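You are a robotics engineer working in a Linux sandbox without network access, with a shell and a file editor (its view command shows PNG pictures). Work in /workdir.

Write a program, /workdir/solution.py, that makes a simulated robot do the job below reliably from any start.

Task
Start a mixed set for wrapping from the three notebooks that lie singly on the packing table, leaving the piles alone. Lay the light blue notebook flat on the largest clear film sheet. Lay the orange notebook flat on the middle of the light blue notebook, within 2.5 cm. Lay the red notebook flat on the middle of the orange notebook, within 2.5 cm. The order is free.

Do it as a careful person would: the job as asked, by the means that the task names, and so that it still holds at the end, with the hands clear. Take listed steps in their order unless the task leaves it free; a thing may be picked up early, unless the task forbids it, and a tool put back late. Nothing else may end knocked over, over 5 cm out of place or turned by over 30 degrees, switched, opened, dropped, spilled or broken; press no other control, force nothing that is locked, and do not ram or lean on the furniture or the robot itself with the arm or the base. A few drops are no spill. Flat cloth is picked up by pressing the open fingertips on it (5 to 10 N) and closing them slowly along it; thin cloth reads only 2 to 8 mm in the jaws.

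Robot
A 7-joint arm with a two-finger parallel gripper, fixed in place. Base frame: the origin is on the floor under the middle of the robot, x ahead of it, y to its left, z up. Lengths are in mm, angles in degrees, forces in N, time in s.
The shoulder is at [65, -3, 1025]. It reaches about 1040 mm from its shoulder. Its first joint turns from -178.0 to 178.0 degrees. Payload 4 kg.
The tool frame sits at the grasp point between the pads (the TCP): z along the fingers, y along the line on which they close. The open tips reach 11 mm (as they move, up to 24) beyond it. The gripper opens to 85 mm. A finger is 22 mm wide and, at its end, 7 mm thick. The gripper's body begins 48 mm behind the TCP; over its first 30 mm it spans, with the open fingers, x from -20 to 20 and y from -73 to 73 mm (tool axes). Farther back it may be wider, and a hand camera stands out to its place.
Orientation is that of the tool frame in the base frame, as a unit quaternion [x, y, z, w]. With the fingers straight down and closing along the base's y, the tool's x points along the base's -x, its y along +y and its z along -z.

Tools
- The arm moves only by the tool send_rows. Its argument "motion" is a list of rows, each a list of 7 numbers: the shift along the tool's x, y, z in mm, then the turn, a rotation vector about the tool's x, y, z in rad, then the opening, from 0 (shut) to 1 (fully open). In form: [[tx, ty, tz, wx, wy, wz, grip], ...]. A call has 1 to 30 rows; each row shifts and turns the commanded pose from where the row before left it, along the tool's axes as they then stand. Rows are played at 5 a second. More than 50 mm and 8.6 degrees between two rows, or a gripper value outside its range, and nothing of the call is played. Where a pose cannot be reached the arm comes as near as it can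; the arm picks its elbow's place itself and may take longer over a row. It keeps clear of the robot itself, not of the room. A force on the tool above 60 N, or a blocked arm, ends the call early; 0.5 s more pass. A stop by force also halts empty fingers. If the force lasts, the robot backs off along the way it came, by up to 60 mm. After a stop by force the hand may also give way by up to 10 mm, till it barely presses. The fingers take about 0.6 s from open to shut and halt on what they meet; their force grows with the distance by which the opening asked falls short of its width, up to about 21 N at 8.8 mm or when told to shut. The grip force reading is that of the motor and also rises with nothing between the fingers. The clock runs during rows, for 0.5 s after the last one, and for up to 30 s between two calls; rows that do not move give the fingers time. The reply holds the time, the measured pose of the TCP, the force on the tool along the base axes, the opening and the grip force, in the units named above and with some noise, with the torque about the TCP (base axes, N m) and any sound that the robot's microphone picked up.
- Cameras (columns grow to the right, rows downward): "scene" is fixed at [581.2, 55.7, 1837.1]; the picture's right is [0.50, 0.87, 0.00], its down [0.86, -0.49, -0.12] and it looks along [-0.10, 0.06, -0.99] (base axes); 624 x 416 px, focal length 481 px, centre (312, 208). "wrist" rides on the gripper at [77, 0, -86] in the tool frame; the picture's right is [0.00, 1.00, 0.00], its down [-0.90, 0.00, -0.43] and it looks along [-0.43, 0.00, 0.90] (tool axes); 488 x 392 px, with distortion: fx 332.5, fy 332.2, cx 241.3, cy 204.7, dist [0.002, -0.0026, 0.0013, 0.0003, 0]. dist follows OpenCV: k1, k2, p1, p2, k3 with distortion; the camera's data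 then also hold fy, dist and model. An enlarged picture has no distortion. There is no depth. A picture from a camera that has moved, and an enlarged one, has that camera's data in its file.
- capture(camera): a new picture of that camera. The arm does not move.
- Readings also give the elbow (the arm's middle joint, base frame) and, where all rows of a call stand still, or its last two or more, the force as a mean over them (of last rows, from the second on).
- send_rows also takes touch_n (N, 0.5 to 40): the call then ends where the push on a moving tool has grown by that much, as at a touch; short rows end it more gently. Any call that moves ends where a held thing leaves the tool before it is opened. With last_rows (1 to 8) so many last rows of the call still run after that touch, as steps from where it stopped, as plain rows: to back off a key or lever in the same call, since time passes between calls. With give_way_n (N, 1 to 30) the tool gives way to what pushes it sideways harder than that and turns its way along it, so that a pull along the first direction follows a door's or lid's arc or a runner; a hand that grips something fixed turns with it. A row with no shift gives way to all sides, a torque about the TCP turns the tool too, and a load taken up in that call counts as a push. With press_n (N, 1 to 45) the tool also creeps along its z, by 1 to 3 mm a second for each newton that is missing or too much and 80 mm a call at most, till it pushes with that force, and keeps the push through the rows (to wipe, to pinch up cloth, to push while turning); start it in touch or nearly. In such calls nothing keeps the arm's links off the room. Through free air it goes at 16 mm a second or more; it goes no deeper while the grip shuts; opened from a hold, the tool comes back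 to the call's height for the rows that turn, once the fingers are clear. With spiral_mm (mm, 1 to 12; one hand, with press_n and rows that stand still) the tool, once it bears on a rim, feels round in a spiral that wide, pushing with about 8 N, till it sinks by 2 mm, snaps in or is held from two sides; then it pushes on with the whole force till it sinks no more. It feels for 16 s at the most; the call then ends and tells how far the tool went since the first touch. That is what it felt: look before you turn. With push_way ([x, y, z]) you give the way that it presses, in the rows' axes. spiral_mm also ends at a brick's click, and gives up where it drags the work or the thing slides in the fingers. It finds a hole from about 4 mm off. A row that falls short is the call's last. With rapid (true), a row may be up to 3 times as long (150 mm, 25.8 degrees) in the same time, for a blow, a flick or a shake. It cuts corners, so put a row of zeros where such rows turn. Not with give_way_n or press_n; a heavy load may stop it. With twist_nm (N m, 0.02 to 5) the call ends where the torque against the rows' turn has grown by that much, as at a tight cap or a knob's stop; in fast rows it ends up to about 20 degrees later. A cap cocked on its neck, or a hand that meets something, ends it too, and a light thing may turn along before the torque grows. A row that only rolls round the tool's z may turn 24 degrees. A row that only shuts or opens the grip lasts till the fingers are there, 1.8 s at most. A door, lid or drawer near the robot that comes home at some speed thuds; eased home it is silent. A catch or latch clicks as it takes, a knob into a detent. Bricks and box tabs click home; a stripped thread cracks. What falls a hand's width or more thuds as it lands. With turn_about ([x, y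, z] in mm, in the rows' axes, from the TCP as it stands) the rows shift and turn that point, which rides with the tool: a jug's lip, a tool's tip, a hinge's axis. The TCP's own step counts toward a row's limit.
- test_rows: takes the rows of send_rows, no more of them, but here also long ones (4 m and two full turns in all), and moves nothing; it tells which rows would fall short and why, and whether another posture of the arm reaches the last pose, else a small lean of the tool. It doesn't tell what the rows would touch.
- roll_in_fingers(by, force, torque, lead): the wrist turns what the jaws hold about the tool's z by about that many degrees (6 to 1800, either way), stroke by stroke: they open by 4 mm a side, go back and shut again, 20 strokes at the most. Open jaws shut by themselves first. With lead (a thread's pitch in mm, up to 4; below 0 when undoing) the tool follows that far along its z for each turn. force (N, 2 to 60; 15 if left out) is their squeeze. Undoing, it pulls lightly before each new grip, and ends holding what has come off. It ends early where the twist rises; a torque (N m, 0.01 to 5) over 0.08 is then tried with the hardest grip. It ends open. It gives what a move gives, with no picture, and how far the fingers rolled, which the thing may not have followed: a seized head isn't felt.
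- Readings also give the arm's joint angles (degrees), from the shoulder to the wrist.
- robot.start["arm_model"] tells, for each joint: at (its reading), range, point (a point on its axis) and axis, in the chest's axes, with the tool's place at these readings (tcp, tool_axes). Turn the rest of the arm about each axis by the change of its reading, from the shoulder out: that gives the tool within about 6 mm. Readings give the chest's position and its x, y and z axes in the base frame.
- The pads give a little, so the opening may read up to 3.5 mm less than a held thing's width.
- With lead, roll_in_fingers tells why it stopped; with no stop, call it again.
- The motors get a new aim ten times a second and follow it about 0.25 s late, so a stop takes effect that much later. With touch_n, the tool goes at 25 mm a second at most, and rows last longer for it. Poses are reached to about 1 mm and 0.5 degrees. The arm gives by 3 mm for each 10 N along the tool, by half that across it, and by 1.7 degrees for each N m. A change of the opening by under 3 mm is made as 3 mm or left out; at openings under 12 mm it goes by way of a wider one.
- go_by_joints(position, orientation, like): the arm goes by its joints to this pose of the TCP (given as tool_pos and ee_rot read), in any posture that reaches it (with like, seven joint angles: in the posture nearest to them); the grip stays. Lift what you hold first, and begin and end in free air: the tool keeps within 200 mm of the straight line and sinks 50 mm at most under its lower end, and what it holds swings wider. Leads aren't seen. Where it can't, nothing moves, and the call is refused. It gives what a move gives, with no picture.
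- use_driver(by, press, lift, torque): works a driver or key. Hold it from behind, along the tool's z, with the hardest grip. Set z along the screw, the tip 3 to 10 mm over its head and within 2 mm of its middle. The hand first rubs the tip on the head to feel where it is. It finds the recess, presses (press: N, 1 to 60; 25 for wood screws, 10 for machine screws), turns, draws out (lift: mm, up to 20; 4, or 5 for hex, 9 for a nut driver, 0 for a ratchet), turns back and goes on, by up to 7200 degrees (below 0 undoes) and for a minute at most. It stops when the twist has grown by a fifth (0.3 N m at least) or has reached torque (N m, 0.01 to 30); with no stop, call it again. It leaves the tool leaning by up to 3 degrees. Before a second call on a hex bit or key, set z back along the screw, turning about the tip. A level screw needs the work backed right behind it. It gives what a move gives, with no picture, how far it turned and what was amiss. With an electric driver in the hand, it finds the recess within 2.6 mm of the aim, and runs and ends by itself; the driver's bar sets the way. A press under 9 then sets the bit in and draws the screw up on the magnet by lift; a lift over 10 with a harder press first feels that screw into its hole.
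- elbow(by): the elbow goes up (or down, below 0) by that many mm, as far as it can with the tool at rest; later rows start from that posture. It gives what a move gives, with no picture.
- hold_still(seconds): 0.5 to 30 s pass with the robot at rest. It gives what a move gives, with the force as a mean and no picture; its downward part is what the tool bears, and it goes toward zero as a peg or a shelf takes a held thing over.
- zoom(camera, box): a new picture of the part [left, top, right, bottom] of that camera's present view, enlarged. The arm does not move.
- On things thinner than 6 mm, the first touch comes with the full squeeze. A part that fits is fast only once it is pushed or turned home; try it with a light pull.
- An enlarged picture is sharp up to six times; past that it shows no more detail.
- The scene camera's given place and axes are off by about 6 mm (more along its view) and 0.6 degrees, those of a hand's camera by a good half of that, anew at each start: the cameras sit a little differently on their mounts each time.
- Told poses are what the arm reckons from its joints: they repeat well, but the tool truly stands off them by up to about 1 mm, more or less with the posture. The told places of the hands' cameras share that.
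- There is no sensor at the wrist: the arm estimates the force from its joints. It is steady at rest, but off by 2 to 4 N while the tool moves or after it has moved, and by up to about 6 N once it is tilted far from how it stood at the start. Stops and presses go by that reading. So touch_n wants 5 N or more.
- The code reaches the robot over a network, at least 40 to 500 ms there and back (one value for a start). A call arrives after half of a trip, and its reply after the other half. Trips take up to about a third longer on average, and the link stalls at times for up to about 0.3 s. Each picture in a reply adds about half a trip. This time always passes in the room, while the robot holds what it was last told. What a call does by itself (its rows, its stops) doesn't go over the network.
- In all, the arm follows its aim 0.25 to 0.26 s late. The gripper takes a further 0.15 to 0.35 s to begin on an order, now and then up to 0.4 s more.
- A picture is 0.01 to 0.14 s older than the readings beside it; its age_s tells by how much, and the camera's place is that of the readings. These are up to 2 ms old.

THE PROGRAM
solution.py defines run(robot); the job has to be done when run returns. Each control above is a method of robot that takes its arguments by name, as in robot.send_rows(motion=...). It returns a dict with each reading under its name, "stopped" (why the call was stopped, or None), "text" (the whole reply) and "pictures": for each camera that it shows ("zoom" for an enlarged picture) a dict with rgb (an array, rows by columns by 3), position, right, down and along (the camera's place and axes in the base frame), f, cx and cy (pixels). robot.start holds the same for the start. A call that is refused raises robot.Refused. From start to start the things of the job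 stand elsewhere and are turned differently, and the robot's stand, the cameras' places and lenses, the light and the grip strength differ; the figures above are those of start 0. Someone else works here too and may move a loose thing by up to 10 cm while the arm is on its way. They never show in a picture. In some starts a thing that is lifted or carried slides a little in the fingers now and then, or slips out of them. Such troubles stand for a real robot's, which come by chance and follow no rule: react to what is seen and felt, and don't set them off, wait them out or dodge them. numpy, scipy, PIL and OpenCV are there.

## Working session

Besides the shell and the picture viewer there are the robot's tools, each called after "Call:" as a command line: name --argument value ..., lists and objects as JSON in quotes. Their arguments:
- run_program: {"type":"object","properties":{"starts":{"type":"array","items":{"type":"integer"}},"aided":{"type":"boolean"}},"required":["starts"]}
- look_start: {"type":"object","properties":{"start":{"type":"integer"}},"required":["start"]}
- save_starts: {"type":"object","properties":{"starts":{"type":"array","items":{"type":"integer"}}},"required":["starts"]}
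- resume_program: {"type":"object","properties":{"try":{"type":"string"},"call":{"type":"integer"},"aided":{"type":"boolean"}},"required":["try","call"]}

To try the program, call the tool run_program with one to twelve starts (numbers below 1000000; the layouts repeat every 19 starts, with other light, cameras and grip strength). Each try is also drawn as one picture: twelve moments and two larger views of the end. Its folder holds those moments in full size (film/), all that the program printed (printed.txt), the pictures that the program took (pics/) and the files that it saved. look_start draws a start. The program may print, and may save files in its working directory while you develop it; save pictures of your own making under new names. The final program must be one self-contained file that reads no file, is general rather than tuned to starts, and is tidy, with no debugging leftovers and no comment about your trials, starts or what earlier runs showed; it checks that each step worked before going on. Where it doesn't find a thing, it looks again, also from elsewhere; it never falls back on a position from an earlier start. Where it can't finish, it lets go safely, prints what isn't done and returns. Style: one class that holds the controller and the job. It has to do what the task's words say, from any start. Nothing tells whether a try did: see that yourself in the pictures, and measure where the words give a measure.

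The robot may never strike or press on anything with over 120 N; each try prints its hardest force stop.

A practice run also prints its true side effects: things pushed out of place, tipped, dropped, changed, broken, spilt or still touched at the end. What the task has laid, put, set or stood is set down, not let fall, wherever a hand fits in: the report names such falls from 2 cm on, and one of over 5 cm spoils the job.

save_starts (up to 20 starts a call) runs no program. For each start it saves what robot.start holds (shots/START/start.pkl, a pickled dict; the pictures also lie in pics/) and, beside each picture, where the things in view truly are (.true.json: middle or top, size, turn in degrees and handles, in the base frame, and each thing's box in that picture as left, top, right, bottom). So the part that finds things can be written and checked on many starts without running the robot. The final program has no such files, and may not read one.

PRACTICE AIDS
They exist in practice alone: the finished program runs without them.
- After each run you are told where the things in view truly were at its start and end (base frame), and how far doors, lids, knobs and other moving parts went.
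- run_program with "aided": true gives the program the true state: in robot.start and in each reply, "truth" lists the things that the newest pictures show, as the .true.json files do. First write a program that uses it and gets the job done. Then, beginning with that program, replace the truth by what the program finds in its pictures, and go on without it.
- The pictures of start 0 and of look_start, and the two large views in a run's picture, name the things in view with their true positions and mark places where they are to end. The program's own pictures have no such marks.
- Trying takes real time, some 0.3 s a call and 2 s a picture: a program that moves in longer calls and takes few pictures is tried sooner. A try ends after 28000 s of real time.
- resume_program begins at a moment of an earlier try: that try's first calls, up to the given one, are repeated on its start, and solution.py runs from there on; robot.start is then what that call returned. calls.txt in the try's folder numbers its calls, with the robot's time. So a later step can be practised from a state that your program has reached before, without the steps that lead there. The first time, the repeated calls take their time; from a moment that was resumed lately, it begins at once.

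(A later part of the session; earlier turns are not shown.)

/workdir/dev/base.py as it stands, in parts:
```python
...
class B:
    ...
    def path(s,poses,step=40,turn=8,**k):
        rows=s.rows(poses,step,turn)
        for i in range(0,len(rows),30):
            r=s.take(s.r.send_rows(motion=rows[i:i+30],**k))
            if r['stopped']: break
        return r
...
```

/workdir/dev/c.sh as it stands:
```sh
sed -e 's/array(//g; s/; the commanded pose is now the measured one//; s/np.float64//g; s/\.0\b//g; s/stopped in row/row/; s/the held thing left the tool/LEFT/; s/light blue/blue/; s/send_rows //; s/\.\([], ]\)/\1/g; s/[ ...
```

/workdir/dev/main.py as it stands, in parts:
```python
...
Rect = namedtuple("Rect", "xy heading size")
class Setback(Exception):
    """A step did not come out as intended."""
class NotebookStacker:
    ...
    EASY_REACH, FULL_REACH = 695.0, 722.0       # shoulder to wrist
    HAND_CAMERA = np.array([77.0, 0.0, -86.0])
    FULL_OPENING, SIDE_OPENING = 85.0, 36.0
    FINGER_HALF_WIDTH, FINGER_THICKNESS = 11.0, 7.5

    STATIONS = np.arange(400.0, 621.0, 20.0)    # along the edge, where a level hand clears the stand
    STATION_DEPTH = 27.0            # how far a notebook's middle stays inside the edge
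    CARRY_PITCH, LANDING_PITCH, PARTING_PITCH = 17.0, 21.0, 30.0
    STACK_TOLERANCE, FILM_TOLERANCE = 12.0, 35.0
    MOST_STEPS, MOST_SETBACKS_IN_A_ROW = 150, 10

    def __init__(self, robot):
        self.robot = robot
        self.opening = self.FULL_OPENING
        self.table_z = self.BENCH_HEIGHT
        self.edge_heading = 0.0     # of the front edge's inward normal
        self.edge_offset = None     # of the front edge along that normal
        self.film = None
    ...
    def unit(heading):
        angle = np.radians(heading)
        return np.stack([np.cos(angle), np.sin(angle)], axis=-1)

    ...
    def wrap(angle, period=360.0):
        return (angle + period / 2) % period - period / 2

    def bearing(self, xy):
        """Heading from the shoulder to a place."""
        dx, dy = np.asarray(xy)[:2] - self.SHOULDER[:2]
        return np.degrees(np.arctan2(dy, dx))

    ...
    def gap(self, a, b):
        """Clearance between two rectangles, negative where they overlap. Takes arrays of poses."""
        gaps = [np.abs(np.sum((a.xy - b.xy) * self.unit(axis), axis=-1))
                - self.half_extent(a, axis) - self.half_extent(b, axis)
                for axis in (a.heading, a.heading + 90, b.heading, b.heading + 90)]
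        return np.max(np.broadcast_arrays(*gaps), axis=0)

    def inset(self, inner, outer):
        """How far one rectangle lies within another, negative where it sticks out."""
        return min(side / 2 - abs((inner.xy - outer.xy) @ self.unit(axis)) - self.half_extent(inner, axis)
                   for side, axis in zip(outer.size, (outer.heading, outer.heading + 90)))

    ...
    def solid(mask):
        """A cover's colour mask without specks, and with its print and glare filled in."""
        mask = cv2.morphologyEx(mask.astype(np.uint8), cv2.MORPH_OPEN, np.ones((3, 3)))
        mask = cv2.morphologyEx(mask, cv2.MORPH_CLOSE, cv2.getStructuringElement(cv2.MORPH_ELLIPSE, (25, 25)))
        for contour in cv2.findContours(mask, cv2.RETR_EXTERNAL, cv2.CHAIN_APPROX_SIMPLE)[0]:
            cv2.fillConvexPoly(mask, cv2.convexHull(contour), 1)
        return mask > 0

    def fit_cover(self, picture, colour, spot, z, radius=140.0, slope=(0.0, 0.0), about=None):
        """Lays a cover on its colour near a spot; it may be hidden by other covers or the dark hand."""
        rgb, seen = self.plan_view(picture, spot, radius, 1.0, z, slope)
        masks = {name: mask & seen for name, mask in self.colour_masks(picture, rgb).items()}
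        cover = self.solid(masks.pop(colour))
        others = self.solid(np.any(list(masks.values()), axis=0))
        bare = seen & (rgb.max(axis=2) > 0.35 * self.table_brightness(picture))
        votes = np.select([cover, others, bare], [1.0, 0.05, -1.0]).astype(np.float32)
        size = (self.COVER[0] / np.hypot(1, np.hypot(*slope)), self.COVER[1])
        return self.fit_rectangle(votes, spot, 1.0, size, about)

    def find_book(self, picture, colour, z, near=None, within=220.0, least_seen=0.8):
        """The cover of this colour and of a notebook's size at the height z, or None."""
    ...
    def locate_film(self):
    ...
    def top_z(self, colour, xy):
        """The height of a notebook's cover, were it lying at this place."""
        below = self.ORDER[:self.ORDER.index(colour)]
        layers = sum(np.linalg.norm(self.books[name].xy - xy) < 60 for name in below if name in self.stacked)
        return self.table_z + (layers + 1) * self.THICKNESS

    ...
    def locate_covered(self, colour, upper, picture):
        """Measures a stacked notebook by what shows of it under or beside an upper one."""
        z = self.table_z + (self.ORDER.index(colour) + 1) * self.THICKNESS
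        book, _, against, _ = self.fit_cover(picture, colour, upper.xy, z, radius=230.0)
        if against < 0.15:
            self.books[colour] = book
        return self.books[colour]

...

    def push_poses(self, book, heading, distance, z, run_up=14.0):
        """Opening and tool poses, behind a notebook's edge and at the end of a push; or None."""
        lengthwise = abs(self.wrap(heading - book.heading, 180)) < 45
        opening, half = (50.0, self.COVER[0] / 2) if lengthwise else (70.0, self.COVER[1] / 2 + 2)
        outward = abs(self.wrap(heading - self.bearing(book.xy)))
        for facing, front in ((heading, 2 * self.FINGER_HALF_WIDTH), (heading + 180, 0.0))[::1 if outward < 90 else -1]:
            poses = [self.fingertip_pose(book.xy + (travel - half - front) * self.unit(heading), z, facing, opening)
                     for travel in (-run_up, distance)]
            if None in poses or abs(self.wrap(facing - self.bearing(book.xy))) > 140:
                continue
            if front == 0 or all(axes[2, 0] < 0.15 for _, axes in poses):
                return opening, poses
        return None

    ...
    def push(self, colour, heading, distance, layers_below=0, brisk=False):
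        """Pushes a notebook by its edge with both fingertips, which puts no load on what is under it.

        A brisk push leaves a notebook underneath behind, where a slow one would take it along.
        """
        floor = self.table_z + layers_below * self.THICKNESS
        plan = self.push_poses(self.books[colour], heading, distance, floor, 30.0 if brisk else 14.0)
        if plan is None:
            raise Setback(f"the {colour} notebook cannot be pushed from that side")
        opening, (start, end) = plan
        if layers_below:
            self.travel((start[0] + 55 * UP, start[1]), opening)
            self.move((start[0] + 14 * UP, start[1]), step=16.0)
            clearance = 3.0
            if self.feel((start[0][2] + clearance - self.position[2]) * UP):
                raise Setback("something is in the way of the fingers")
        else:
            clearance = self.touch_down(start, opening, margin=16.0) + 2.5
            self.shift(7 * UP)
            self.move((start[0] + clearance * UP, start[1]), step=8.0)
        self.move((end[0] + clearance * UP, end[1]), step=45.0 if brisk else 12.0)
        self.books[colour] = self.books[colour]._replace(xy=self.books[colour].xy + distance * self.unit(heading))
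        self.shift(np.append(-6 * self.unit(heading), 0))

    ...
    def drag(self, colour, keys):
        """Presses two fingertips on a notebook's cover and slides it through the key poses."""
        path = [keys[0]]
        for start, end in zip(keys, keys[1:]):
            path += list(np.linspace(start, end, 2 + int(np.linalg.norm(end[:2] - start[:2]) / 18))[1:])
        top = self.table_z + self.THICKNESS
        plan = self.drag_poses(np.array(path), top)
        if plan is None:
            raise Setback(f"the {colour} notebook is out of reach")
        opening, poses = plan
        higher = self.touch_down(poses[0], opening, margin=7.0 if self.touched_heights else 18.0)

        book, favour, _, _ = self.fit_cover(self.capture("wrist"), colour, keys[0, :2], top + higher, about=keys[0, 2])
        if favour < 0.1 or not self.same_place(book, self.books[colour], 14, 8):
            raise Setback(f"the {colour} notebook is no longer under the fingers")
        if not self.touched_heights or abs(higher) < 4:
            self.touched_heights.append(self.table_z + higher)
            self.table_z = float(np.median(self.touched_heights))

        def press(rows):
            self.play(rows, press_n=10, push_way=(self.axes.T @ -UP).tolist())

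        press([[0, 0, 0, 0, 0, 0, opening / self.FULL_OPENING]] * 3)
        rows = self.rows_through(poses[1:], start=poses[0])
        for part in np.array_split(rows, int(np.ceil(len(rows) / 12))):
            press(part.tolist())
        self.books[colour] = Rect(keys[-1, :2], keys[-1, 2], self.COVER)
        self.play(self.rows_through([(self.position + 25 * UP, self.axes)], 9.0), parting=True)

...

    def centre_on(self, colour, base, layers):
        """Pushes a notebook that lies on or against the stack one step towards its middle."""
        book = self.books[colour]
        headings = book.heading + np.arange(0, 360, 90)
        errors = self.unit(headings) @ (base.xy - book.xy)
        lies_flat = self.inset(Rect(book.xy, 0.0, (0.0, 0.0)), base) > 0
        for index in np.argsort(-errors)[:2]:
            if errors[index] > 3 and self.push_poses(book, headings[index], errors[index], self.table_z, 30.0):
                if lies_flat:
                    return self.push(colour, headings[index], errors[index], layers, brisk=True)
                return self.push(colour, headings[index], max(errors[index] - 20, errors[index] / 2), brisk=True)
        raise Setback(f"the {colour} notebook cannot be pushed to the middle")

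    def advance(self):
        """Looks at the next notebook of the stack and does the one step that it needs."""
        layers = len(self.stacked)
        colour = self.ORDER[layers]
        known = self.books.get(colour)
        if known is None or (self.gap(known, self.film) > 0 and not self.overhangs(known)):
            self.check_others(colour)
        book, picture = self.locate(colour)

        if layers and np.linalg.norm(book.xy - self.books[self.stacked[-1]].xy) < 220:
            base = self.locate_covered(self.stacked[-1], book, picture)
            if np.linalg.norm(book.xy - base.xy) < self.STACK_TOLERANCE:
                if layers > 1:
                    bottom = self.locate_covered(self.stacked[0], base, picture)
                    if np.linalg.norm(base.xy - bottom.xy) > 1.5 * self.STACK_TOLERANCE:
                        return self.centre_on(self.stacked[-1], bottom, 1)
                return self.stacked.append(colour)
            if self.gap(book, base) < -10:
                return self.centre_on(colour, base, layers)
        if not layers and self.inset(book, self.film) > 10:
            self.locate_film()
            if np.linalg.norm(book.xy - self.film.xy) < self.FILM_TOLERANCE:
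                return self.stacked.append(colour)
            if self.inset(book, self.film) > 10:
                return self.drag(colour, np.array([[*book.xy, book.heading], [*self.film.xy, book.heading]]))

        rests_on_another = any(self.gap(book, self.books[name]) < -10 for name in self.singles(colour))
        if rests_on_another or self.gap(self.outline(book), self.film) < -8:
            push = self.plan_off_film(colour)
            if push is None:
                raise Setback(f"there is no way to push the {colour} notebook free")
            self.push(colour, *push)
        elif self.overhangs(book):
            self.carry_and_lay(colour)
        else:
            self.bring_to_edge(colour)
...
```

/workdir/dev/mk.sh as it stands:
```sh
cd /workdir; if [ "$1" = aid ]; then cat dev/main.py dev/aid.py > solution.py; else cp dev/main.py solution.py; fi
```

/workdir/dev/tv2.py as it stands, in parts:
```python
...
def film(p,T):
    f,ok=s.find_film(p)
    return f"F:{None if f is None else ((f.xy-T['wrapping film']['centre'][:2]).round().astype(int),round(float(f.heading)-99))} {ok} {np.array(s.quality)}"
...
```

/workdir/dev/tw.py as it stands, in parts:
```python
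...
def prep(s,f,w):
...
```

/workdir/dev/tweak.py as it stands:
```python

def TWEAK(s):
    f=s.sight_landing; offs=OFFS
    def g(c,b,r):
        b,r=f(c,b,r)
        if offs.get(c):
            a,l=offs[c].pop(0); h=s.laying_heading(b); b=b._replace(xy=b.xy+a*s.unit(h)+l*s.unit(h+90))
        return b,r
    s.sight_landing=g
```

```bash
cd /workdir && sh dev/c.sh runs/021_start16/log.txt | tail -n +4
```

```text
136 locate red 766 496 0 769 497 764 -90 0
140 locate blue 724 -216 98 721 -221 764 9 0
143 locate_film 725 -205 99.5 726 -209 760
148 locate orange 507 437 0 510 438 764 -90 0
160 take 0 34 7.2 101.5 87.6 30.3 93.1 78.6 60.3 -84.2
165 sight_landing 724 -216 34 -> 725 -216 33 721 -221 764 9 0
167 in hand 0 -0 68 expected z 65 yaw 0 7.2
175 lay 721 -120 -82 31.7 74.5 24.4 53.7 35.8 73.8 -29.8
180 locate orange 719 -127 98 723 -129 770 -172 5
180 locate_covered blue 724 -216 97 721 -220 764 9 0
187 touch_down 761 lean 0 w 50
191 push orange 278 69
195 locate orange 728 -194 98 731 -196 771 -172 5
195 locate_covered blue 727 -267 89 721 -270 764 3 0
202 touch_down 761 lean 0 w 50
207 push orange 278 52
211 locate orange 736 -243 98 739 -246 771 -173 0
211 locate_covered blue 724 -301 87 721 -304 764 -3 0
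219 push orange 278 55 1
223 locate orange 743 -295 98 746 -298 771 -173 0
223 locate_covered blue 724 -302 86 721 -306 764 -3 0
231 push orange 188 19 1
234 locate orange 719 -298 98 722 -301 771 -172 0
234 locate_covered blue 718 -297 98 719 -306 764 -3 0
239 locate red 766 497 0 769 497 764 -90 0
246 touch_down 760.1 lean 31 w 49
254 drag red 766 497 0 635 488 0 504 480 0 49 760.1
259 locate red 576 484 0 579 484 764 -90 0
266 touch_down 760.1 lean 21 w 50
271 push red 180 72
274 locate red 499 483 0 503 484 764 -90 0
283 take 0 36 7.2 101.7 88.2 31.3 84.7 74.1 61 -75.7
290 sight_landing 719 -298 36 -> 720 -298 35 722 -301 771 -172 0
292 in hand 0 -1 67 expected z 63 yaw 0 7.2
301 lay 777 -270 -82 17.6 76.7 26.5 46.8 37.8 66.8 -20.8
305 locate red 787 -278 94 791 -280 773 -176 11
305 locate_covered orange 719 -299 97 721 -303 771 -173 0
311 touch_down 760.2 lean 33 w 70
316 push red 184 49
318 locate red 731 -283 94 736 -285 776 -176 15
318 locate_covered orange 680 -301 94 683 -304 771 -176 0
325 touch_down 761 lean 23 w 70
328 push red 184 32
332 locate red 693 -286 94 698 -288 778 -177 15
332 locate_covered orange 647 -302 93 649 -306 771 -177 0
337 touch_down 760.8 lean 16 w 70
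341 push red 184 27
344 locate red 661 -288 94 664 -291 778 -176 0
344 locate_covered orange 617 -306 94 620 -309 771 -176 0
350 touch_down 760.3 lean 11 w 70
354 push red 184 25
358 locate red 633 -290 94 636 -293 778 -176 0
358 locate_covered orange 609 -309 94 612 -311 771 -175 0
368 push red 184 25 2
371 locate red 603 -292 94 607 -295 778 -177 0
371 locate_covered orange 608 -309 96 611 -312 771 -175 0
379 push red 274 18 2
383 locate red 604 -307 94 607 -311 778 -177 0
383 locate_covered orange 605 -307 93 611 -312 771 -175 0
383 locate_covered blue 635 -311 90 633 -316 764 1 0
392 push orange 363 30 1
395 locate red 633 -309 92 636 -312 778 -178 0
395 locate_covered orange 634 -308 92 636 -313 771 -176 0
395 locate_covered blue 648 -311 90 646 -316 764 1 0
```

```bash
cd /workdir && python - <<'EOF'
s=open('dev/main.py').read()
def rep(a,b,n=1):
    global s
    assert s.count(a)==n,(a,s.count(a))
    s=s.replace(a,b)
def between(a,b,new):
    global s
    i=s.index(a); j=s.index(b,i)
    s=s[:i]+new+s[j:]
rep("        plan = self.push_poses(self.books[colour], heading, distance, floor, 30.0 if brisk else 14.0)\n","        plan = self.push_poses(self.books[colour], heading, distance, floor, brisk)\n")
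rep("step=45.0 if brisk else 12.0)","step=self.BRISK_STEP + 1.5 if brisk else 12.0)")
rep("def push_poses(self, book, heading, distance, z, run_up=14.0):","def push_poses(self, book, heading, distance, z, brisk=False):")
rep("        outward = abs(self.wrap(heading - self.bearing(book.xy)))\n","        run_up = 22 + (-distance - 22) % self.BRISK_STEP if brisk else 14.0     # brisk: whole rows\n        outward = abs(self.wrap(heading - self.bearing(book.xy)))\n")
rep("    STACK_TOLERANCE, FILM_TOLERANCE = 12.0, 35.0\n","    BRISK_STEP = 48.0               # a row of a brisk push\n    STACK_TOLERANCE, FILM_TOLERANCE = 12.0, 40.0\n")
between('    def centre_on(','    def advance(','''    def centre_on(self, colour, base, layers):
        """Pushes a notebook that lies on or leans against the stack one step towards its middle."""
        book = self.books[colour]
        headings = book.heading + np.arange(0, 360, 90)
        errors = self.unit(headings) @ (base.xy - book.xy)
        below = layers if self.inset(Rect(book.xy, 0.0, (0.0, 0.0)), base) > 0 else 0
        for index in np.argsort(-errors)[:2]:
            if errors[index] > 3 and self.push_poses(book, headings[index], errors[index], self.table_z, brisk=True):
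                return self.push(colour, headings[index], errors[index], below, brisk=True)
        raise Setback(f"the {colour} notebook cannot be pushed to the middle")

    def finish_layer(self, colour):
        """Counts a well centred notebook as laid, or first slides the stack to the middle of the film."""
        book = self.books[colour]
        self.locate_film()
        way = self.film.xy - book.xy
        if np.linalg.norm(way) < self.FILM_TOLERANCE:
            self.stacked.append(colour)
        elif self.stacked or self.inset(book, self.film) > 10:
            self.drag(colour, np.array([[*book.xy, book.heading], [*self.film.xy, book.heading]]))
            for name in self.stacked:
                self.books[name] = self.books[name]._replace(xy=self.books[name].xy + way)

''')
rep("                return self.stacked.append(colour)\n            if self.gap(book, base)","                return self.finish_layer(colour)\n            if self.gap(book, base)")
between("            self.locate_film()\n            if np.linalg.norm(book.xy - self.film.xy)","\n        rests_on_another","            return self.finish_layer(colour)\n")
rep("        top = self.table_z + self.THICKNESS\n        plan = self.drag_poses","        top = self.top_z(colour, keys[0, :2])\n        plan = self.drag_poses")
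open('dev/main.py','w').write(s)
EOF
sh dev/mk.sh aid; cat dev/tweak.py >> solution.py; echo "OFFS={'orange':[(-125,5)],'red':[(-110,-8)]}" >> solution.py; sed -n '/def advance/,/def withdraw/p' dev/main.py
```

```text
    def advance(self):
        """Looks at the next notebook of the stack and does the one step that it needs."""
        layers = len(self.stacked)
        colour = self.ORDER[layers]
        known = self.books.get(colour)
        if known is None or (self.gap(known, self.film) > 0 and not self.overhangs(known)):
            self.check_others(colour)
        book, picture = self.locate(colour)

        if layers and np.linalg.norm(book.xy - self.books[self.stacked[-1]].xy) < 220:
            base = self.locate_covered(self.stacked[-1], book, picture)
            if np.linalg.norm(book.xy - base.xy) < self.STACK_TOLERANCE:
                if layers > 1:
                    bottom = self.locate_covered(self.stacked[0], base, picture)
                    if np.linalg.norm(base.xy - bottom.xy) > 1.5 * self.STACK_TOLERANCE:
                        return self.centre_on(self.stacked[-1], bottom, 1)
                return self.finish_layer(colour)
            if self.gap(book, base) < -10:
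                return self.centre_on(colour, base, layers)
        if not layers and self.inset(book, self.film) > 10:
            return self.finish_layer(colour)

        rests_on_another = any(self.gap(book, self.books[name]) < -10 for name in self.singles(colour))
        if rests_on_another or self.gap(self.outline(book), self.film) < -8:
            push = self.plan_off_film(colour)
            if push is None:
                raise Setback(f"there is no way to push the {colour} notebook free")
            self.push(colour, *push)
        elif self.overhangs(book):
            self.carry_and_lay(colour)
        else:
            self.bring_to_edge(colour)

    def withdraw(self):
```

Call:
resume_program --try "020_start16" --call 66 --aided true

```text
start 16: the program ran to its end; ended at 362 s after 151 calls; force stops 0; side effects: none; picture: runs/022_start16/film.png
truly, at the start (base frame, mm): light blue notebook middle [723.0, 37.0, 763.0], turned 41.0 degrees; wrapping film middle [725.0, -208.0, 760.0], its own corners [[522.0, -28.0, 760.0], [587.0, -443.0, 760.0], [928.0, -389.0, 760.0], [863.0, 26.0, 760.0]], 100% lying open; orange notebook middle [802.0, 329.0, 764.0], turned -90.0 degrees; red notebook middle [769.0, 497.0, 764.0], turned -90.0 degrees
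truly, at the end (base frame, mm): light blue notebook middle [718.0, -186.0, 764.0], turned 5.0 degrees; wrapping film middle [726.0, -207.0, 760.0], its own corners [[524.0, -26.0, 760.0], [587.0, -441.0, 760.0], [928.0, -389.0, 760.0], [865.0, 26.0, 760.0]], 100% lying open; orange notebook middle [733.0, -213.0, 771.0], turned -170.0 degrees; red notebook middle [730.0, -210.0, 778.0], turned -173.0 degrees
truly, parts that move: cover of the light blue notebook turns from 0 (shut) to 170 (open) degrees: -0 at the start, -0 to -0 on the way, -0 at the end; tape roll turns from 0 (shut) to 360 (open) degrees: -0 at the start, -0 to -0 on the way, -0 at the end
The notebooks are stacked on the film.
```

```bash
cd /workdir && sh dev/c.sh runs/022_start16/log.txt | tail -n +9 | grep -v touch_down
```

```text
166 sight_landing 724 -216 36 -> 723 -216 33 721 -221 764 9 0
168 in hand 2 -0 66 expected z 65 yaw 0 7.2
176 lay 710 -92 -82 34.5 74.7 24.3 53.6 35.1 76 -31.2
180 locate orange 709 -100 98 713 -102 768 -172 3
180 locate_covered blue 724 -217 98 721 -222 764 8 0
191 push orange 278 118 0
196 locate orange 726 -219 98 730 -223 771 -172 0
196 locate_covered blue 733 -289 94 729 -293 764 6 0
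205 push orange 278 70 1
208 locate orange 735 -287 98 738 -290 771 -172 0
208 locate_covered blue 735 -286 98 729 -295 764 6 0
211 locate_film 725 -205 99.5 726 -209 760
223 drag orange 735 -287 98 725 -205 98 42 760.3
227 locate orange 726 -207 98 729 -210 771 -173 0
227 locate_covered blue 726 -207 98 720 -215 764 5 0
229 locate_film 725 -205 99.5 726 -209 760
235 locate red 767 496 0 769 497 764 -90 0
250 drag red 767 496 0 635 488 0 504 480 0 49 760.1
254 locate red 576 486 0 579 486 764 -90 0
266 push red 180 72
269 locate red 498 486 0 501 487 764 -90 0
279 take 0 37 7.2 100.3 87.6 28.9 84.3 76 63.2 -76
284 sight_landing 726 -207 37 -> 727 -207 35 729 -210 771 -173 0
287 in hand 1 -1 65 expected z 63 yaw 0 7.2
296 lay 704 -99 -82 33.6 73.7 23.3 54 35.8 77 -30.9
300 locate red 702 -103 98 706 -104 773 -173 8
300 locate_covered orange 725 -207 97 729 -210 771 -173 0
314 push red 278 106 0
318 locate red 715 -206 98 718 -210 778 -173 0
318 locate_covered orange 737 -276 100 741 -279 771 -170 0
326 push red 278 72 2
330 locate red 724 -276 98 727 -279 778 -172 0
330 locate_covered orange 738 -278 101 741 -282 771 -170 0
337 push red 368 13 2
340 locate red 735 -275 98 739 -278 778 -173 0
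340 locate_covered orange 734 -265 98 742 -281 771 -170 0
340 locate_covered blue 731 -249 97 726 -253 764 5 0
343 locate_film 725 -205 99.5 727 -209 760
355 drag red 735 -275 98 725 -205 98 42 760.3
358 locate red 727 -207 98 730 -210 778 -173 0
358 locate_covered orange 725 -197 98 733 -213 771 -170 0
358 locate_covered blue 722 -181 97 718 -186 764 5 0
362 locate_film 725 -205 99.5 726 -207 760
```

```bash
cd /workdir && python - <<'EOF'
s=open('dev/main.py').read()
def rep(a,b,n=1):
    global s
    assert s.count(a)==n,(a,s.count(a))
    s=s.replace(a,b)
rep("slope=(0.0, 0.0), about=None):\n        \"\"\"Lays a cover on its colour near a spot; it may be hidden by other covers or the dark hand.\"\"\"","slope=(0.0, 0.0), about=None, above=ORDER):\n        \"\"\"Lays a cover on its colour near a spot; covers that may lie above it and the dark hand hide it.\"\"\"")
rep('''        cover = self.solid(masks.pop(colour))
        others = self.solid(np.any(list(masks.values()), axis=0))
''','''        cover = self.solid(masks[colour])
        others = np.any([self.solid(masks[name]) for name in above], axis=0)
''')
rep('''        z = self.table_z + (self.ORDER.index(colour) + 1) * self.THICKNESS
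        book, _, against, _ = self.fit_cover(picture, colour, upper.xy, z, radius=230.0)
''','''        layers = self.ORDER.index(colour) + 1
        book, _, against, _ = self.fit_cover(picture, colour, upper.xy, self.table_z + layers * self.THICKNESS,
                                             radius=230.0, above=self.ORDER[layers:])
''')
rep("> 1.5 * self.STACK_TOLERANCE:","> self.STACK_TOLERANCE + 2:")
open('dev/main.py','w').write(s)
EOF
cat > /tmp/t.py <<'EOF'
import sys; sys.path.insert(0,'dev'); from tw import *
s=NotebookStacker(R); s.table_z=760.3
fs=sorted(glob.glob('runs/022_start16/pics/*_wrist.png'))
for f in fs[-6:]:
    p=prep(s,f,85); r=s.find_book(p,'red',782,np.array([730,-240.]),300,0.3)
    if r is None: continue
    s.books={'orange':r,'light blue':r}
    o=s.locate_covered('orange',r,p); b=s.locate_covered('light blue',o,p)
    print(f[-13:],r.xy,o.xy,o.heading,b.xy,b.heading)
print(fs[-2])
EOF
python /tmp/t.py; sh dev/mk.sh aid
```

```text
229_wrist.png [ 724.35 -275.76] [ 738.05 -278.31] 100.5 [ 729.43 -249.14] 97.0
238_wrist.png [ 735.51 -274.3 ] [ 737.19 -278.07] 100.0 [ 730.92 -249.59] 96.5
240_wrist.png [ 734.44 -273.48] [ 735.57 -274.34] 98.0 [ 731.81 -247.6 ] 98.0
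244_wrist.png [ 737.74 -280.05] [ 739.11 -281.83] 101.0 [ 736.48 -279.35] 103.0
251_wrist.png [ 727.1  -206.51] [ 727.76 -210.46] 99.5 [ 722.12 -180.92] 97.0
253_wrist.png [ 726.03 -205.93] [ 727.31 -207.76] 98.5 [ 723.42 -180.04] 98.0
runs/022_start16/pics/251_wrist.png
```

Call:
run_program --starts '[1,3,43,44,45,46,48,49,50,51,52,55]' --aided true

```text
start 1: the program ran to its end; ended at 261 s after 133 calls; force stops 0; side effects: none; picture: runs/023_start1/film.png
truly, at the start (base frame, mm): light blue notebook middle [478.0, 137.0, 763.0], turned 69.0 degrees; wrapping film middle [575.0, -208.0, 760.0], its own corners [[372.0, -28.0, 760.0], [437.0, -442.0, 760.0], [778.0, -389.0, 760.0], [713.0, 26.0, 760.0]], 100% lying open; orange notebook middle [399.0, 315.0, 764.0], turned -90.0 degrees; red notebook middle [686.0, 404.0, 764.0], turned -90.0 degrees; cover of the light blue notebook middle [479.0, 141.0, 767.0], turned to -0.0 degrees (shut 0.0, open 170.0)
truly, at the end (base frame, mm): light blue notebook middle [572.0, -212.0, 764.0], turned 10.0 degrees; wrapping film middle [575.0, -208.0, 760.0], its own corners [[371.0, -28.0, 760.0], [438.0, -443.0, 760.0], [778.0, -388.0, 760.0], [712.0, 26.0, 760.0]], 100% lying open; orange notebook middle [577.0, -208.0, 771.0], turned -171.0 degrees; red notebook middle [577.0, -211.0, 778.0], turned -172.0 degrees
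truly, parts that move: cover of the light blue notebook turns from 0 (shut) to 170 (open) degrees: -0 at the start, -0 to -0 on the way, -0 at the end; tape roll turns from 0 (shut) to 360 (open) degrees: -0 at the start, -0 to -0 on the way, -0 at the end
The notebooks are stacked on the film.

start 3: the program ran to its end; ended at 269 s after 161 calls; force stops 0; side effects: none; picture: runs/023_start3/film.png
truly, at the start (base frame, mm): light blue notebook middle [514.0, 40.0, 763.0], turned 14.0 degrees; wrapping film middle [675.0, -208.0, 760.0], its own corners [[472.0, -28.0, 760.0], [537.0, -442.0, 760.0], [878.0, -388.0, 760.0], [813.0, 26.0, 760.0]], 100% lying open; orange notebook middle [765.0, 175.0, 764.0], turned -90.0 degrees; red notebook middle [625.0, 602.0, 764.0], turned -90.0 degrees; strip of tape middle [687.0, -533.0, 854.0], turned -82.0 degrees; cover of the light blue notebook middle [518.0, 41.0, 767.0], turned to -0.0 degrees (shut 0.0, open 170.0)
truly, at the end (base frame, mm): light blue notebook middle [676.0, -209.0, 763.0], turned 8.0 degrees; wrapping film middle [674.0, -208.0, 760.0], its own corners [[471.0, -28.0, 760.0], [537.0, -443.0, 760.0], [878.0, -388.0, 760.0], [812.0, 26.0, 760.0]], 100% lying open; orange notebook middle [684.0, -206.0, 771.0], turned -172.0 degrees; red notebook middle [683.0, -211.0, 778.0], turned -172.0 degrees
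truly, parts that move: cover of the light blue notebook turns from 0 (shut) to 170 (open) degrees: -0 at the start, -0 to -0 on the way, -0 at the end; tape roll turns from 0 (shut) to 360 (open) degrees: -0 at the start, -0 to -0 on the way, -0 at the end
setback: stopped in row 4: the held thing left the tool; the commanded pose is now the measured one
setback: the grip missed the notebook
The notebooks are stacked on the film.

start 43: the program ran to its end; ended at 223 s after 127 calls; force stops 0; side effects: none; picture: runs/023_start43/film.png
truly, at the start (base frame, mm): light blue notebook middle [492.0, 127.0, 763.0], turned 99.0 degrees; wrapping film middle [625.0, -258.0, 760.0], its own corners [[422.0, -78.0, 760.0], [487.0, -492.0, 760.0], [828.0, -438.0, 760.0], [763.0, -24.0, 760.0]], 100% lying open; orange notebook middle [672.0, 239.0, 764.0], turned -90.0 degrees; red notebook middle [687.0, 404.0, 764.0], turned -90.0 degrees; cover of the light blue notebook middle [491.0, 131.0, 767.0], turned to -0.0 degrees (shut 0.0, open 170.0)
truly, at the end (base frame, mm): light blue notebook middle [624.0, -266.0, 764.0], turned 9.0 degrees; wrapping film middle [625.0, -260.0, 760.0], its own corners [[420.0, -80.0, 760.0], [488.0, -495.0, 760.0], [829.0, -439.0, 760.0], [761.0, -25.0, 760.0]], 100% lying open; orange notebook middle [629.0, -262.0, 771.0], turned -171.0 degrees; red notebook middle [629.0, -269.0, 778.0], turned -171.0 degrees
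truly, parts that move: cover of the light blue notebook turns from 0 (shut) to 170 (open) degrees: -0 at the start, -0 to -0 on the way, -0 at the end; tape roll turns from 0 (shut) to 360 (open) degrees: -0 at the start, -0 to -0 on the way, -0 at the end
setback: the light blue notebook is no longer under the fingers
The notebooks are stacked on the film.

start 44: the program ran to its end; ended at 218 s after 117 calls; force stops 0; side effects: none; picture: runs/023_start44/film.png
truly, at the start (base frame, mm): light blue notebook middle [461.0, 360.0, 763.0], turned 20.0 degrees; wrapping film middle [625.0, -158.0, 760.0], its own corners [[422.0, 22.0, 760.0], [487.0, -392.0, 760.0], [828.0, -339.0, 760.0], [763.0, 76.0, 760.0]], 100% lying open; orange notebook middle [685.0, 273.0, 764.0], turned -90.0 degrees; red notebook middle [655.0, 607.0, 764.0], turned -90.0 degrees; cover of the light blue notebook middle [465.0, 361.0, 767.0], turned to -0.0 degrees (shut 0.0, open 170.0)
truly, at the end (base frame, mm): light blue notebook middle [623.0, -159.0, 764.0], turned 9.0 degrees; wrapping film middle [625.0, -158.0, 760.0], its own corners [[422.0, 22.0, 760.0], [487.0, -392.0, 760.0], [828.0, -338.0, 760.0], [762.0, 76.0, 760.0]], 100% lying open; orange notebook middle [633.0, -166.0, 771.0], turned -171.0 degrees; red notebook middle [635.0, -173.0, 778.0], turned -171.0 degrees
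truly, parts that move: cover of the light blue notebook turns from 0 (shut) to 170 (open) degrees: -0 at the start, -0 to -0 on the way, -0 at the end; tape roll turns from 0 (shut) to 360 (open) degrees: -0 at the start, -0 to -0 on the way, -0 at the end
The notebooks are stacked on the film.

start 45: the program ran to its end; ended at 232 s after 143 calls; force stops 0; side effects: none; picture: runs/023_start45/film.png
truly, at the start (base frame, mm): light blue notebook middle [631.0, 142.0, 763.0], turned -172.0 degrees; wrapping film middle [625.0, -208.0, 760.0], its own corners [[422.0, -28.0, 760.0], [487.0, -442.0, 760.0], [828.0, -388.0, 760.0], [763.0, 26.0, 760.0]], 100% lying open; orange notebook middle [454.0, 306.0, 764.0], turned -90.0 degrees; red notebook middle [637.0, 405.0, 764.0], turned -90.0 degrees; cover of the light blue notebook middle [627.0, 141.0, 767.0], turned to -0.0 degrees (shut 0.0, open 170.0); coil offcut middle [888.0, 122.0, 761.0], turned -90.0 degrees
truly, at the end (base frame, mm): light blue notebook middle [630.0, -222.0, 764.0], turned -172.0 degrees; wrapping film middle [625.0, -208.0, 760.0], its own corners [[422.0, -27.0, 760.0], [487.0, -442.0, 760.0], [828.0, -389.0, 760.0], [763.0, 26.0, 760.0]], 100% lying open; orange notebook middle [627.0, -228.0, 771.0], turned -172.0 degrees; red notebook middle [628.0, -234.0, 778.0], turned -172.0 degrees
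truly, parts that move: cover of the light blue notebook turns from 0 (shut) to 170 (open) degrees: -0 at the start, -0 to -0 on the way, -0 at the end; tape roll turns from 0 (shut) to 360 (open) degrees: -0 at the start, -0 to -0 on the way, -0 at the end
The notebooks are stacked on the film.

start 46: the program ran to its end; ended at 276 s after 187 calls; force stops 0; side effects: none; picture: runs/023_start46/film.png
truly, at the start (base frame, mm): light blue notebook middle [578.0, 197.0, 763.0], turned -113.0 degrees; wrapping film middle [675.0, -158.0, 760.0], its own corners [[472.0, 22.0, 760.0], [537.0, -393.0, 760.0], [878.0, -339.0, 760.0], [813.0, 76.0, 760.0]], 100% lying open; orange notebook middle [690.0, 349.0, 764.0], turned -90.0 degrees; red notebook middle [740.0, 470.0, 764.0], turned -90.0 degrees; cover of the light blue notebook middle [577.0, 194.0, 767.0], turned to -0.0 degrees (shut 0.0, open 170.0)
truly, at the end (base frame, mm): light blue notebook middle [678.0, -162.0, 764.0], turned -171.0 degrees; wrapping film middle [675.0, -159.0, 760.0], its own corners [[471.0, 21.0, 760.0], [538.0, -394.0, 760.0], [879.0, -338.0, 760.0], [811.0, 76.0, 760.0]], 100% lying open; orange notebook middle [676.0, -153.0, 771.0], turned -171.0 degrees; red notebook middle [676.0, -149.0, 778.0], turned -171.0 degrees
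truly, parts that move: cover of the light blue notebook turns from 0 (shut) to 170 (open) degrees: -0 at the start, -0 to -0 on the way, -0 at the end; tape roll turns from 0 (shut) to 360 (open) degrees: -0 at the start, -0 to -0 on the way, -0 at the end
setback: the notebook left the fingers
The notebooks are stacked on the film.

start 48: the program ran to its end; ended at 239 s after 151 calls; force stops 0; side effects: none; picture: runs/023_start48/film.png
truly, at the start (base frame, mm): light blue notebook middle [704.0, 119.0, 763.0], turned -147.0 degrees; wrapping film middle [675.0, -208.0, 760.0], its own corners [[472.0, -28.0, 760.0], [537.0, -443.0, 760.0], [878.0, -389.0, 760.0], [813.0, 26.0, 760.0]], 100% lying open; orange notebook middle [556.0, 411.0, 764.0], turned -90.0 degrees; red notebook middle [500.0, 586.0, 764.0], turned -90.0 degrees; cover of the light blue notebook middle [701.0, 117.0, 767.0], turned to -0.0 degrees (shut 0.0, open 170.0)
truly, at the end (base frame, mm): light blue notebook middle [676.0, -216.0, 764.0], turned -170.0 degrees; wrapping film middle [675.0, -208.0, 760.0], its own corners [[471.0, -28.0, 760.0], [538.0, -443.0, 760.0], [878.0, -388.0, 760.0], [812.0, 27.0, 760.0]], 100% lying open; orange notebook middle [677.0, -219.0, 771.0], turned -170.0 degrees; red notebook middle [679.0, -218.0, 778.0], turned -171.0 degrees
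truly, parts that move: cover of the light blue notebook turns from 0 (shut) to 170 (open) degrees: -0 at the start, -0 to -0 on the way, -0 at the end; tape roll turns from 0 (shut) to 360 (open) degrees: -0 at the start, -0 to -0 on the way, -0 at the end
setback: the notebook left the fingers
The notebooks are stacked on the film.

start 49: the program ran to its end; ended at 206 s after 129 calls; force stops 0; side effects: none; picture: runs/023_start49/film.png
truly, at the start (base frame, mm): light blue notebook middle [485.0, 42.0, 763.0], turned 146.0 degrees; wrapping film middle [625.0, -258.0, 760.0], its own corners [[422.0, -78.0, 760.0], [487.0, -492.0, 760.0], [828.0, -439.0, 760.0], [763.0, -24.0, 760.0]], 100% lying open; orange notebook middle [641.0, 416.0, 764.0], turned -90.0 degrees; red notebook middle [604.0, 526.0, 764.0], turned -90.0 degrees; cover of the light blue notebook middle [482.0, 44.0, 767.0], turned to -0.0 degrees (shut 0.0, open 170.0)
truly, at the end (base frame, mm): light blue notebook middle [625.0, -269.0, 764.0], turned 8.0 degrees; wrapping film middle [623.0, -262.0, 760.0], its own corners [[418.0, -85.0, 760.0], [489.0, -499.0, 760.0], [829.0, -440.0, 760.0], [757.0, -26.0, 760.0]], 100% lying open; orange notebook middle [635.0, -275.0, 771.0], turned -172.0 degrees; red notebook middle [635.0, -282.0, 778.0], turned -172.0 degrees
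truly, parts that move: cover of the light blue notebook turns from 0 (shut) to 170 (open) degrees: -0 at the start, -0 to -0 on the way, -0 at the end; tape roll turns from 0 (shut) to 360 (open) degrees: -0 at the start, -0 to -0 on the way, -0 at the end
setback: stopped in row 3: the held thing left the tool; the commanded pose is now the measured one
The notebooks are stacked on the film.

start 50: the program ran to its end; ended at 241 s after 132 calls; force stops 0; side effects: none; picture: runs/023_start50/film.png
truly, at the start (base frame, mm): light blue notebook middle [661.0, 229.0, 763.0], turned 149.0 degrees; wrapping film middle [625.0, -208.0, 760.0], its own corners [[422.0, -28.0, 760.0], [487.0, -442.0, 760.0], [828.0, -389.0, 760.0], [763.0, 26.0, 760.0]], 100% lying open; orange notebook middle [472.0, 500.0, 764.0], turned -90.0 degrees; red notebook middle [568.0, 649.0, 764.0], turned -90.0 degrees; cover of the light blue notebook middle [658.0, 231.0, 767.0], turned to -0.0 degrees (shut 0.0, open 170.0)
truly, at the end (base frame, mm): light blue notebook middle [625.0, -211.0, 764.0], turned 10.0 degrees; wrapping film middle [625.0, -208.0, 760.0], its own corners [[421.0, -28.0, 760.0], [488.0, -443.0, 760.0], [828.0, -388.0, 760.0], [762.0, 26.0, 760.0]], 100% lying open; orange notebook middle [638.0, -217.0, 771.0], turned -171.0 degrees; red notebook middle [640.0, -227.0, 778.0], turned -170.0 degrees
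truly, parts that move: cover of the light blue notebook turns from 0 (shut) to 170 (open) degrees: -0 at the start, -0 to -0 on the way, -0 at the end; tape roll turns from 0 (shut) to 360 (open) degrees: -0 at the start, -0 to -0 on the way, -0 at the end
The notebooks are stacked on the film.

start 51: the program ran to its end; ended at 238 s after 147 calls; force stops 0; side effects: none; picture: runs/023_start51/film.png
truly, at the start (base frame, mm): light blue notebook middle [753.0, 124.0, 763.0], turned 35.0 degrees; wrapping film middle [675.0, -208.0, 760.0], its own corners [[472.0, -28.0, 760.0], [537.0, -443.0, 760.0], [878.0, -389.0, 760.0], [813.0, 26.0, 760.0]], 100% lying open; orange notebook middle [537.0, 312.0, 764.0], turned -90.0 degrees; red notebook middle [759.0, 344.0, 764.0], turned -90.0 degrees
truly, at the end (base frame, mm): light blue notebook middle [672.0, -215.0, 764.0], turned 9.0 degrees; wrapping film middle [675.0, -208.0, 760.0], its own corners [[472.0, -27.0, 760.0], [537.0, -442.0, 760.0], [878.0, -388.0, 760.0], [812.0, 27.0, 760.0]], 100% lying open; orange notebook middle [677.0, -209.0, 771.0], turned -171.0 degrees; red notebook middle [675.0, -204.0, 778.0], turned -171.0 degrees
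truly, parts that move: cover of the light blue notebook turns from 0 (shut) to 170 (open) degrees: -0 at the start, -0 to -0 on the way, -0 at the end; tape roll turns from 0 (shut) to 360 (open) degrees: -0 at the start, -0 to -0 on the way, -0 at the end
The notebooks are stacked on the film.

start 52: the program ran to its end; ended at 420 s after 242 calls; force stops 0; side effects: light blue notebook was let fall 4 cm into its place; picture: runs/023_start52/film.png
truly, at the start (base frame, mm): light blue notebook middle [602.0, 137.0, 763.0], turned -65.0 degrees; wrapping film middle [625.0, -208.0, 760.0], its own corners [[422.0, -28.0, 760.0], [487.0, -442.0, 760.0], [828.0, -389.0, 760.0], [763.0, 26.0, 760.0]], 100% lying open; orange notebook middle [441.0, 285.0, 764.0], turned -90.0 degrees; red notebook middle [512.0, 654.0, 764.0], turned -90.0 degrees; cover of the light blue notebook middle [604.0, 134.0, 767.0], turned to -0.0 degrees (shut 0.0, open 170.0)
truly, at the end (base frame, mm): light blue notebook middle [622.0, -175.0, 764.0], turned -176.0 degrees; wrapping film middle [625.0, -209.0, 760.0], its own corners [[423.0, -26.0, 760.0], [485.0, -442.0, 760.0], [826.0, -391.0, 760.0], [765.0, 24.0, 760.0]], 100% lying open; orange notebook middle [619.0, -176.0, 771.0], turned -176.0 degrees; red notebook middle [619.0, -182.0, 778.0], turned -177.0 degrees
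truly, parts that move: cover of the light blue notebook turns from 0 (shut) to 170 (open) degrees: -0 at the start, -0 to -0 on the way, -0 at the end; tape roll turns from 0 (shut) to 360 (open) degrees: -0 at the start, -0 to -0 on the way, -0 at the end
setback: the notebook left the fingers
setback: the notebook left the fingers
setback: the notebook left the fingers
setback: the notebook left the fingers
The notebooks are stacked on the film.

start 55: the program ran to its end; ended at 40 s after 41 calls; force stops 0; side effects: none; picture: runs/023_start55/film.png
truly, at the start (base frame, mm): light blue notebook middle [647.0, 157.0, 763.0], turned -88.0 degrees; wrapping film middle [675.0, -258.0, 760.0], its own corners [[472.0, -78.0, 760.0], [537.0, -493.0, 760.0], [878.0, -439.0, 760.0], [813.0, -24.0, 760.0]], 100% lying open; orange notebook middle [582.0, 309.0, 764.0], turned -90.0 degrees; red notebook middle [706.0, 430.0, 764.0], turned -90.0 degrees; cover of the light blue notebook middle [647.0, 153.0, 767.0], turned to -0.0 degrees (shut 0.0, open 170.0)
truly, at the end (base frame, mm): light blue notebook middle [647.0, 157.0, 763.0], turned -88.0 degrees; wrapping film middle [675.0, -258.0, 760.0], its own corners [[472.0, -78.0, 760.0], [537.0, -493.0, 760.0], [878.0, -439.0, 760.0], [813.0, -24.0, 760.0]], 100% lying open; orange notebook middle [582.0, 309.0, 764.0], turned -90.0 degrees; cover of the light blue notebook middle [647.0, 153.0, 767.0], turned to -0.0 degrees (shut 0.0, open 170.0)
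truly, parts that move: cover of the light blue notebook turns from 0 (shut) to 170 (open) degrees: -0 at the start, -0 to -0 on the way, -0 at the end
setback: there is no free way to the table's edge for the light blue notebook
setback: there is no free way to the table's edge for the light blue notebook
setback: there is no free way to the table's edge for the light blue notebook
setback: there is no free way to the table's edge for the light blue notebook
setback: there is no free way to the table's edge for the light blue notebook
setback: there is no free way to the table's edge for the light blue notebook
setback: there is no free way to the table's edge for the light blue notebook
setback: there is no free way to the table's edge for the light blue notebook
setback: there is no free way to the table's edge for the light blue notebook
setback: there is no free way to the table's edge for the light blue notebook
Not laid in place: light blue, orange, red
```

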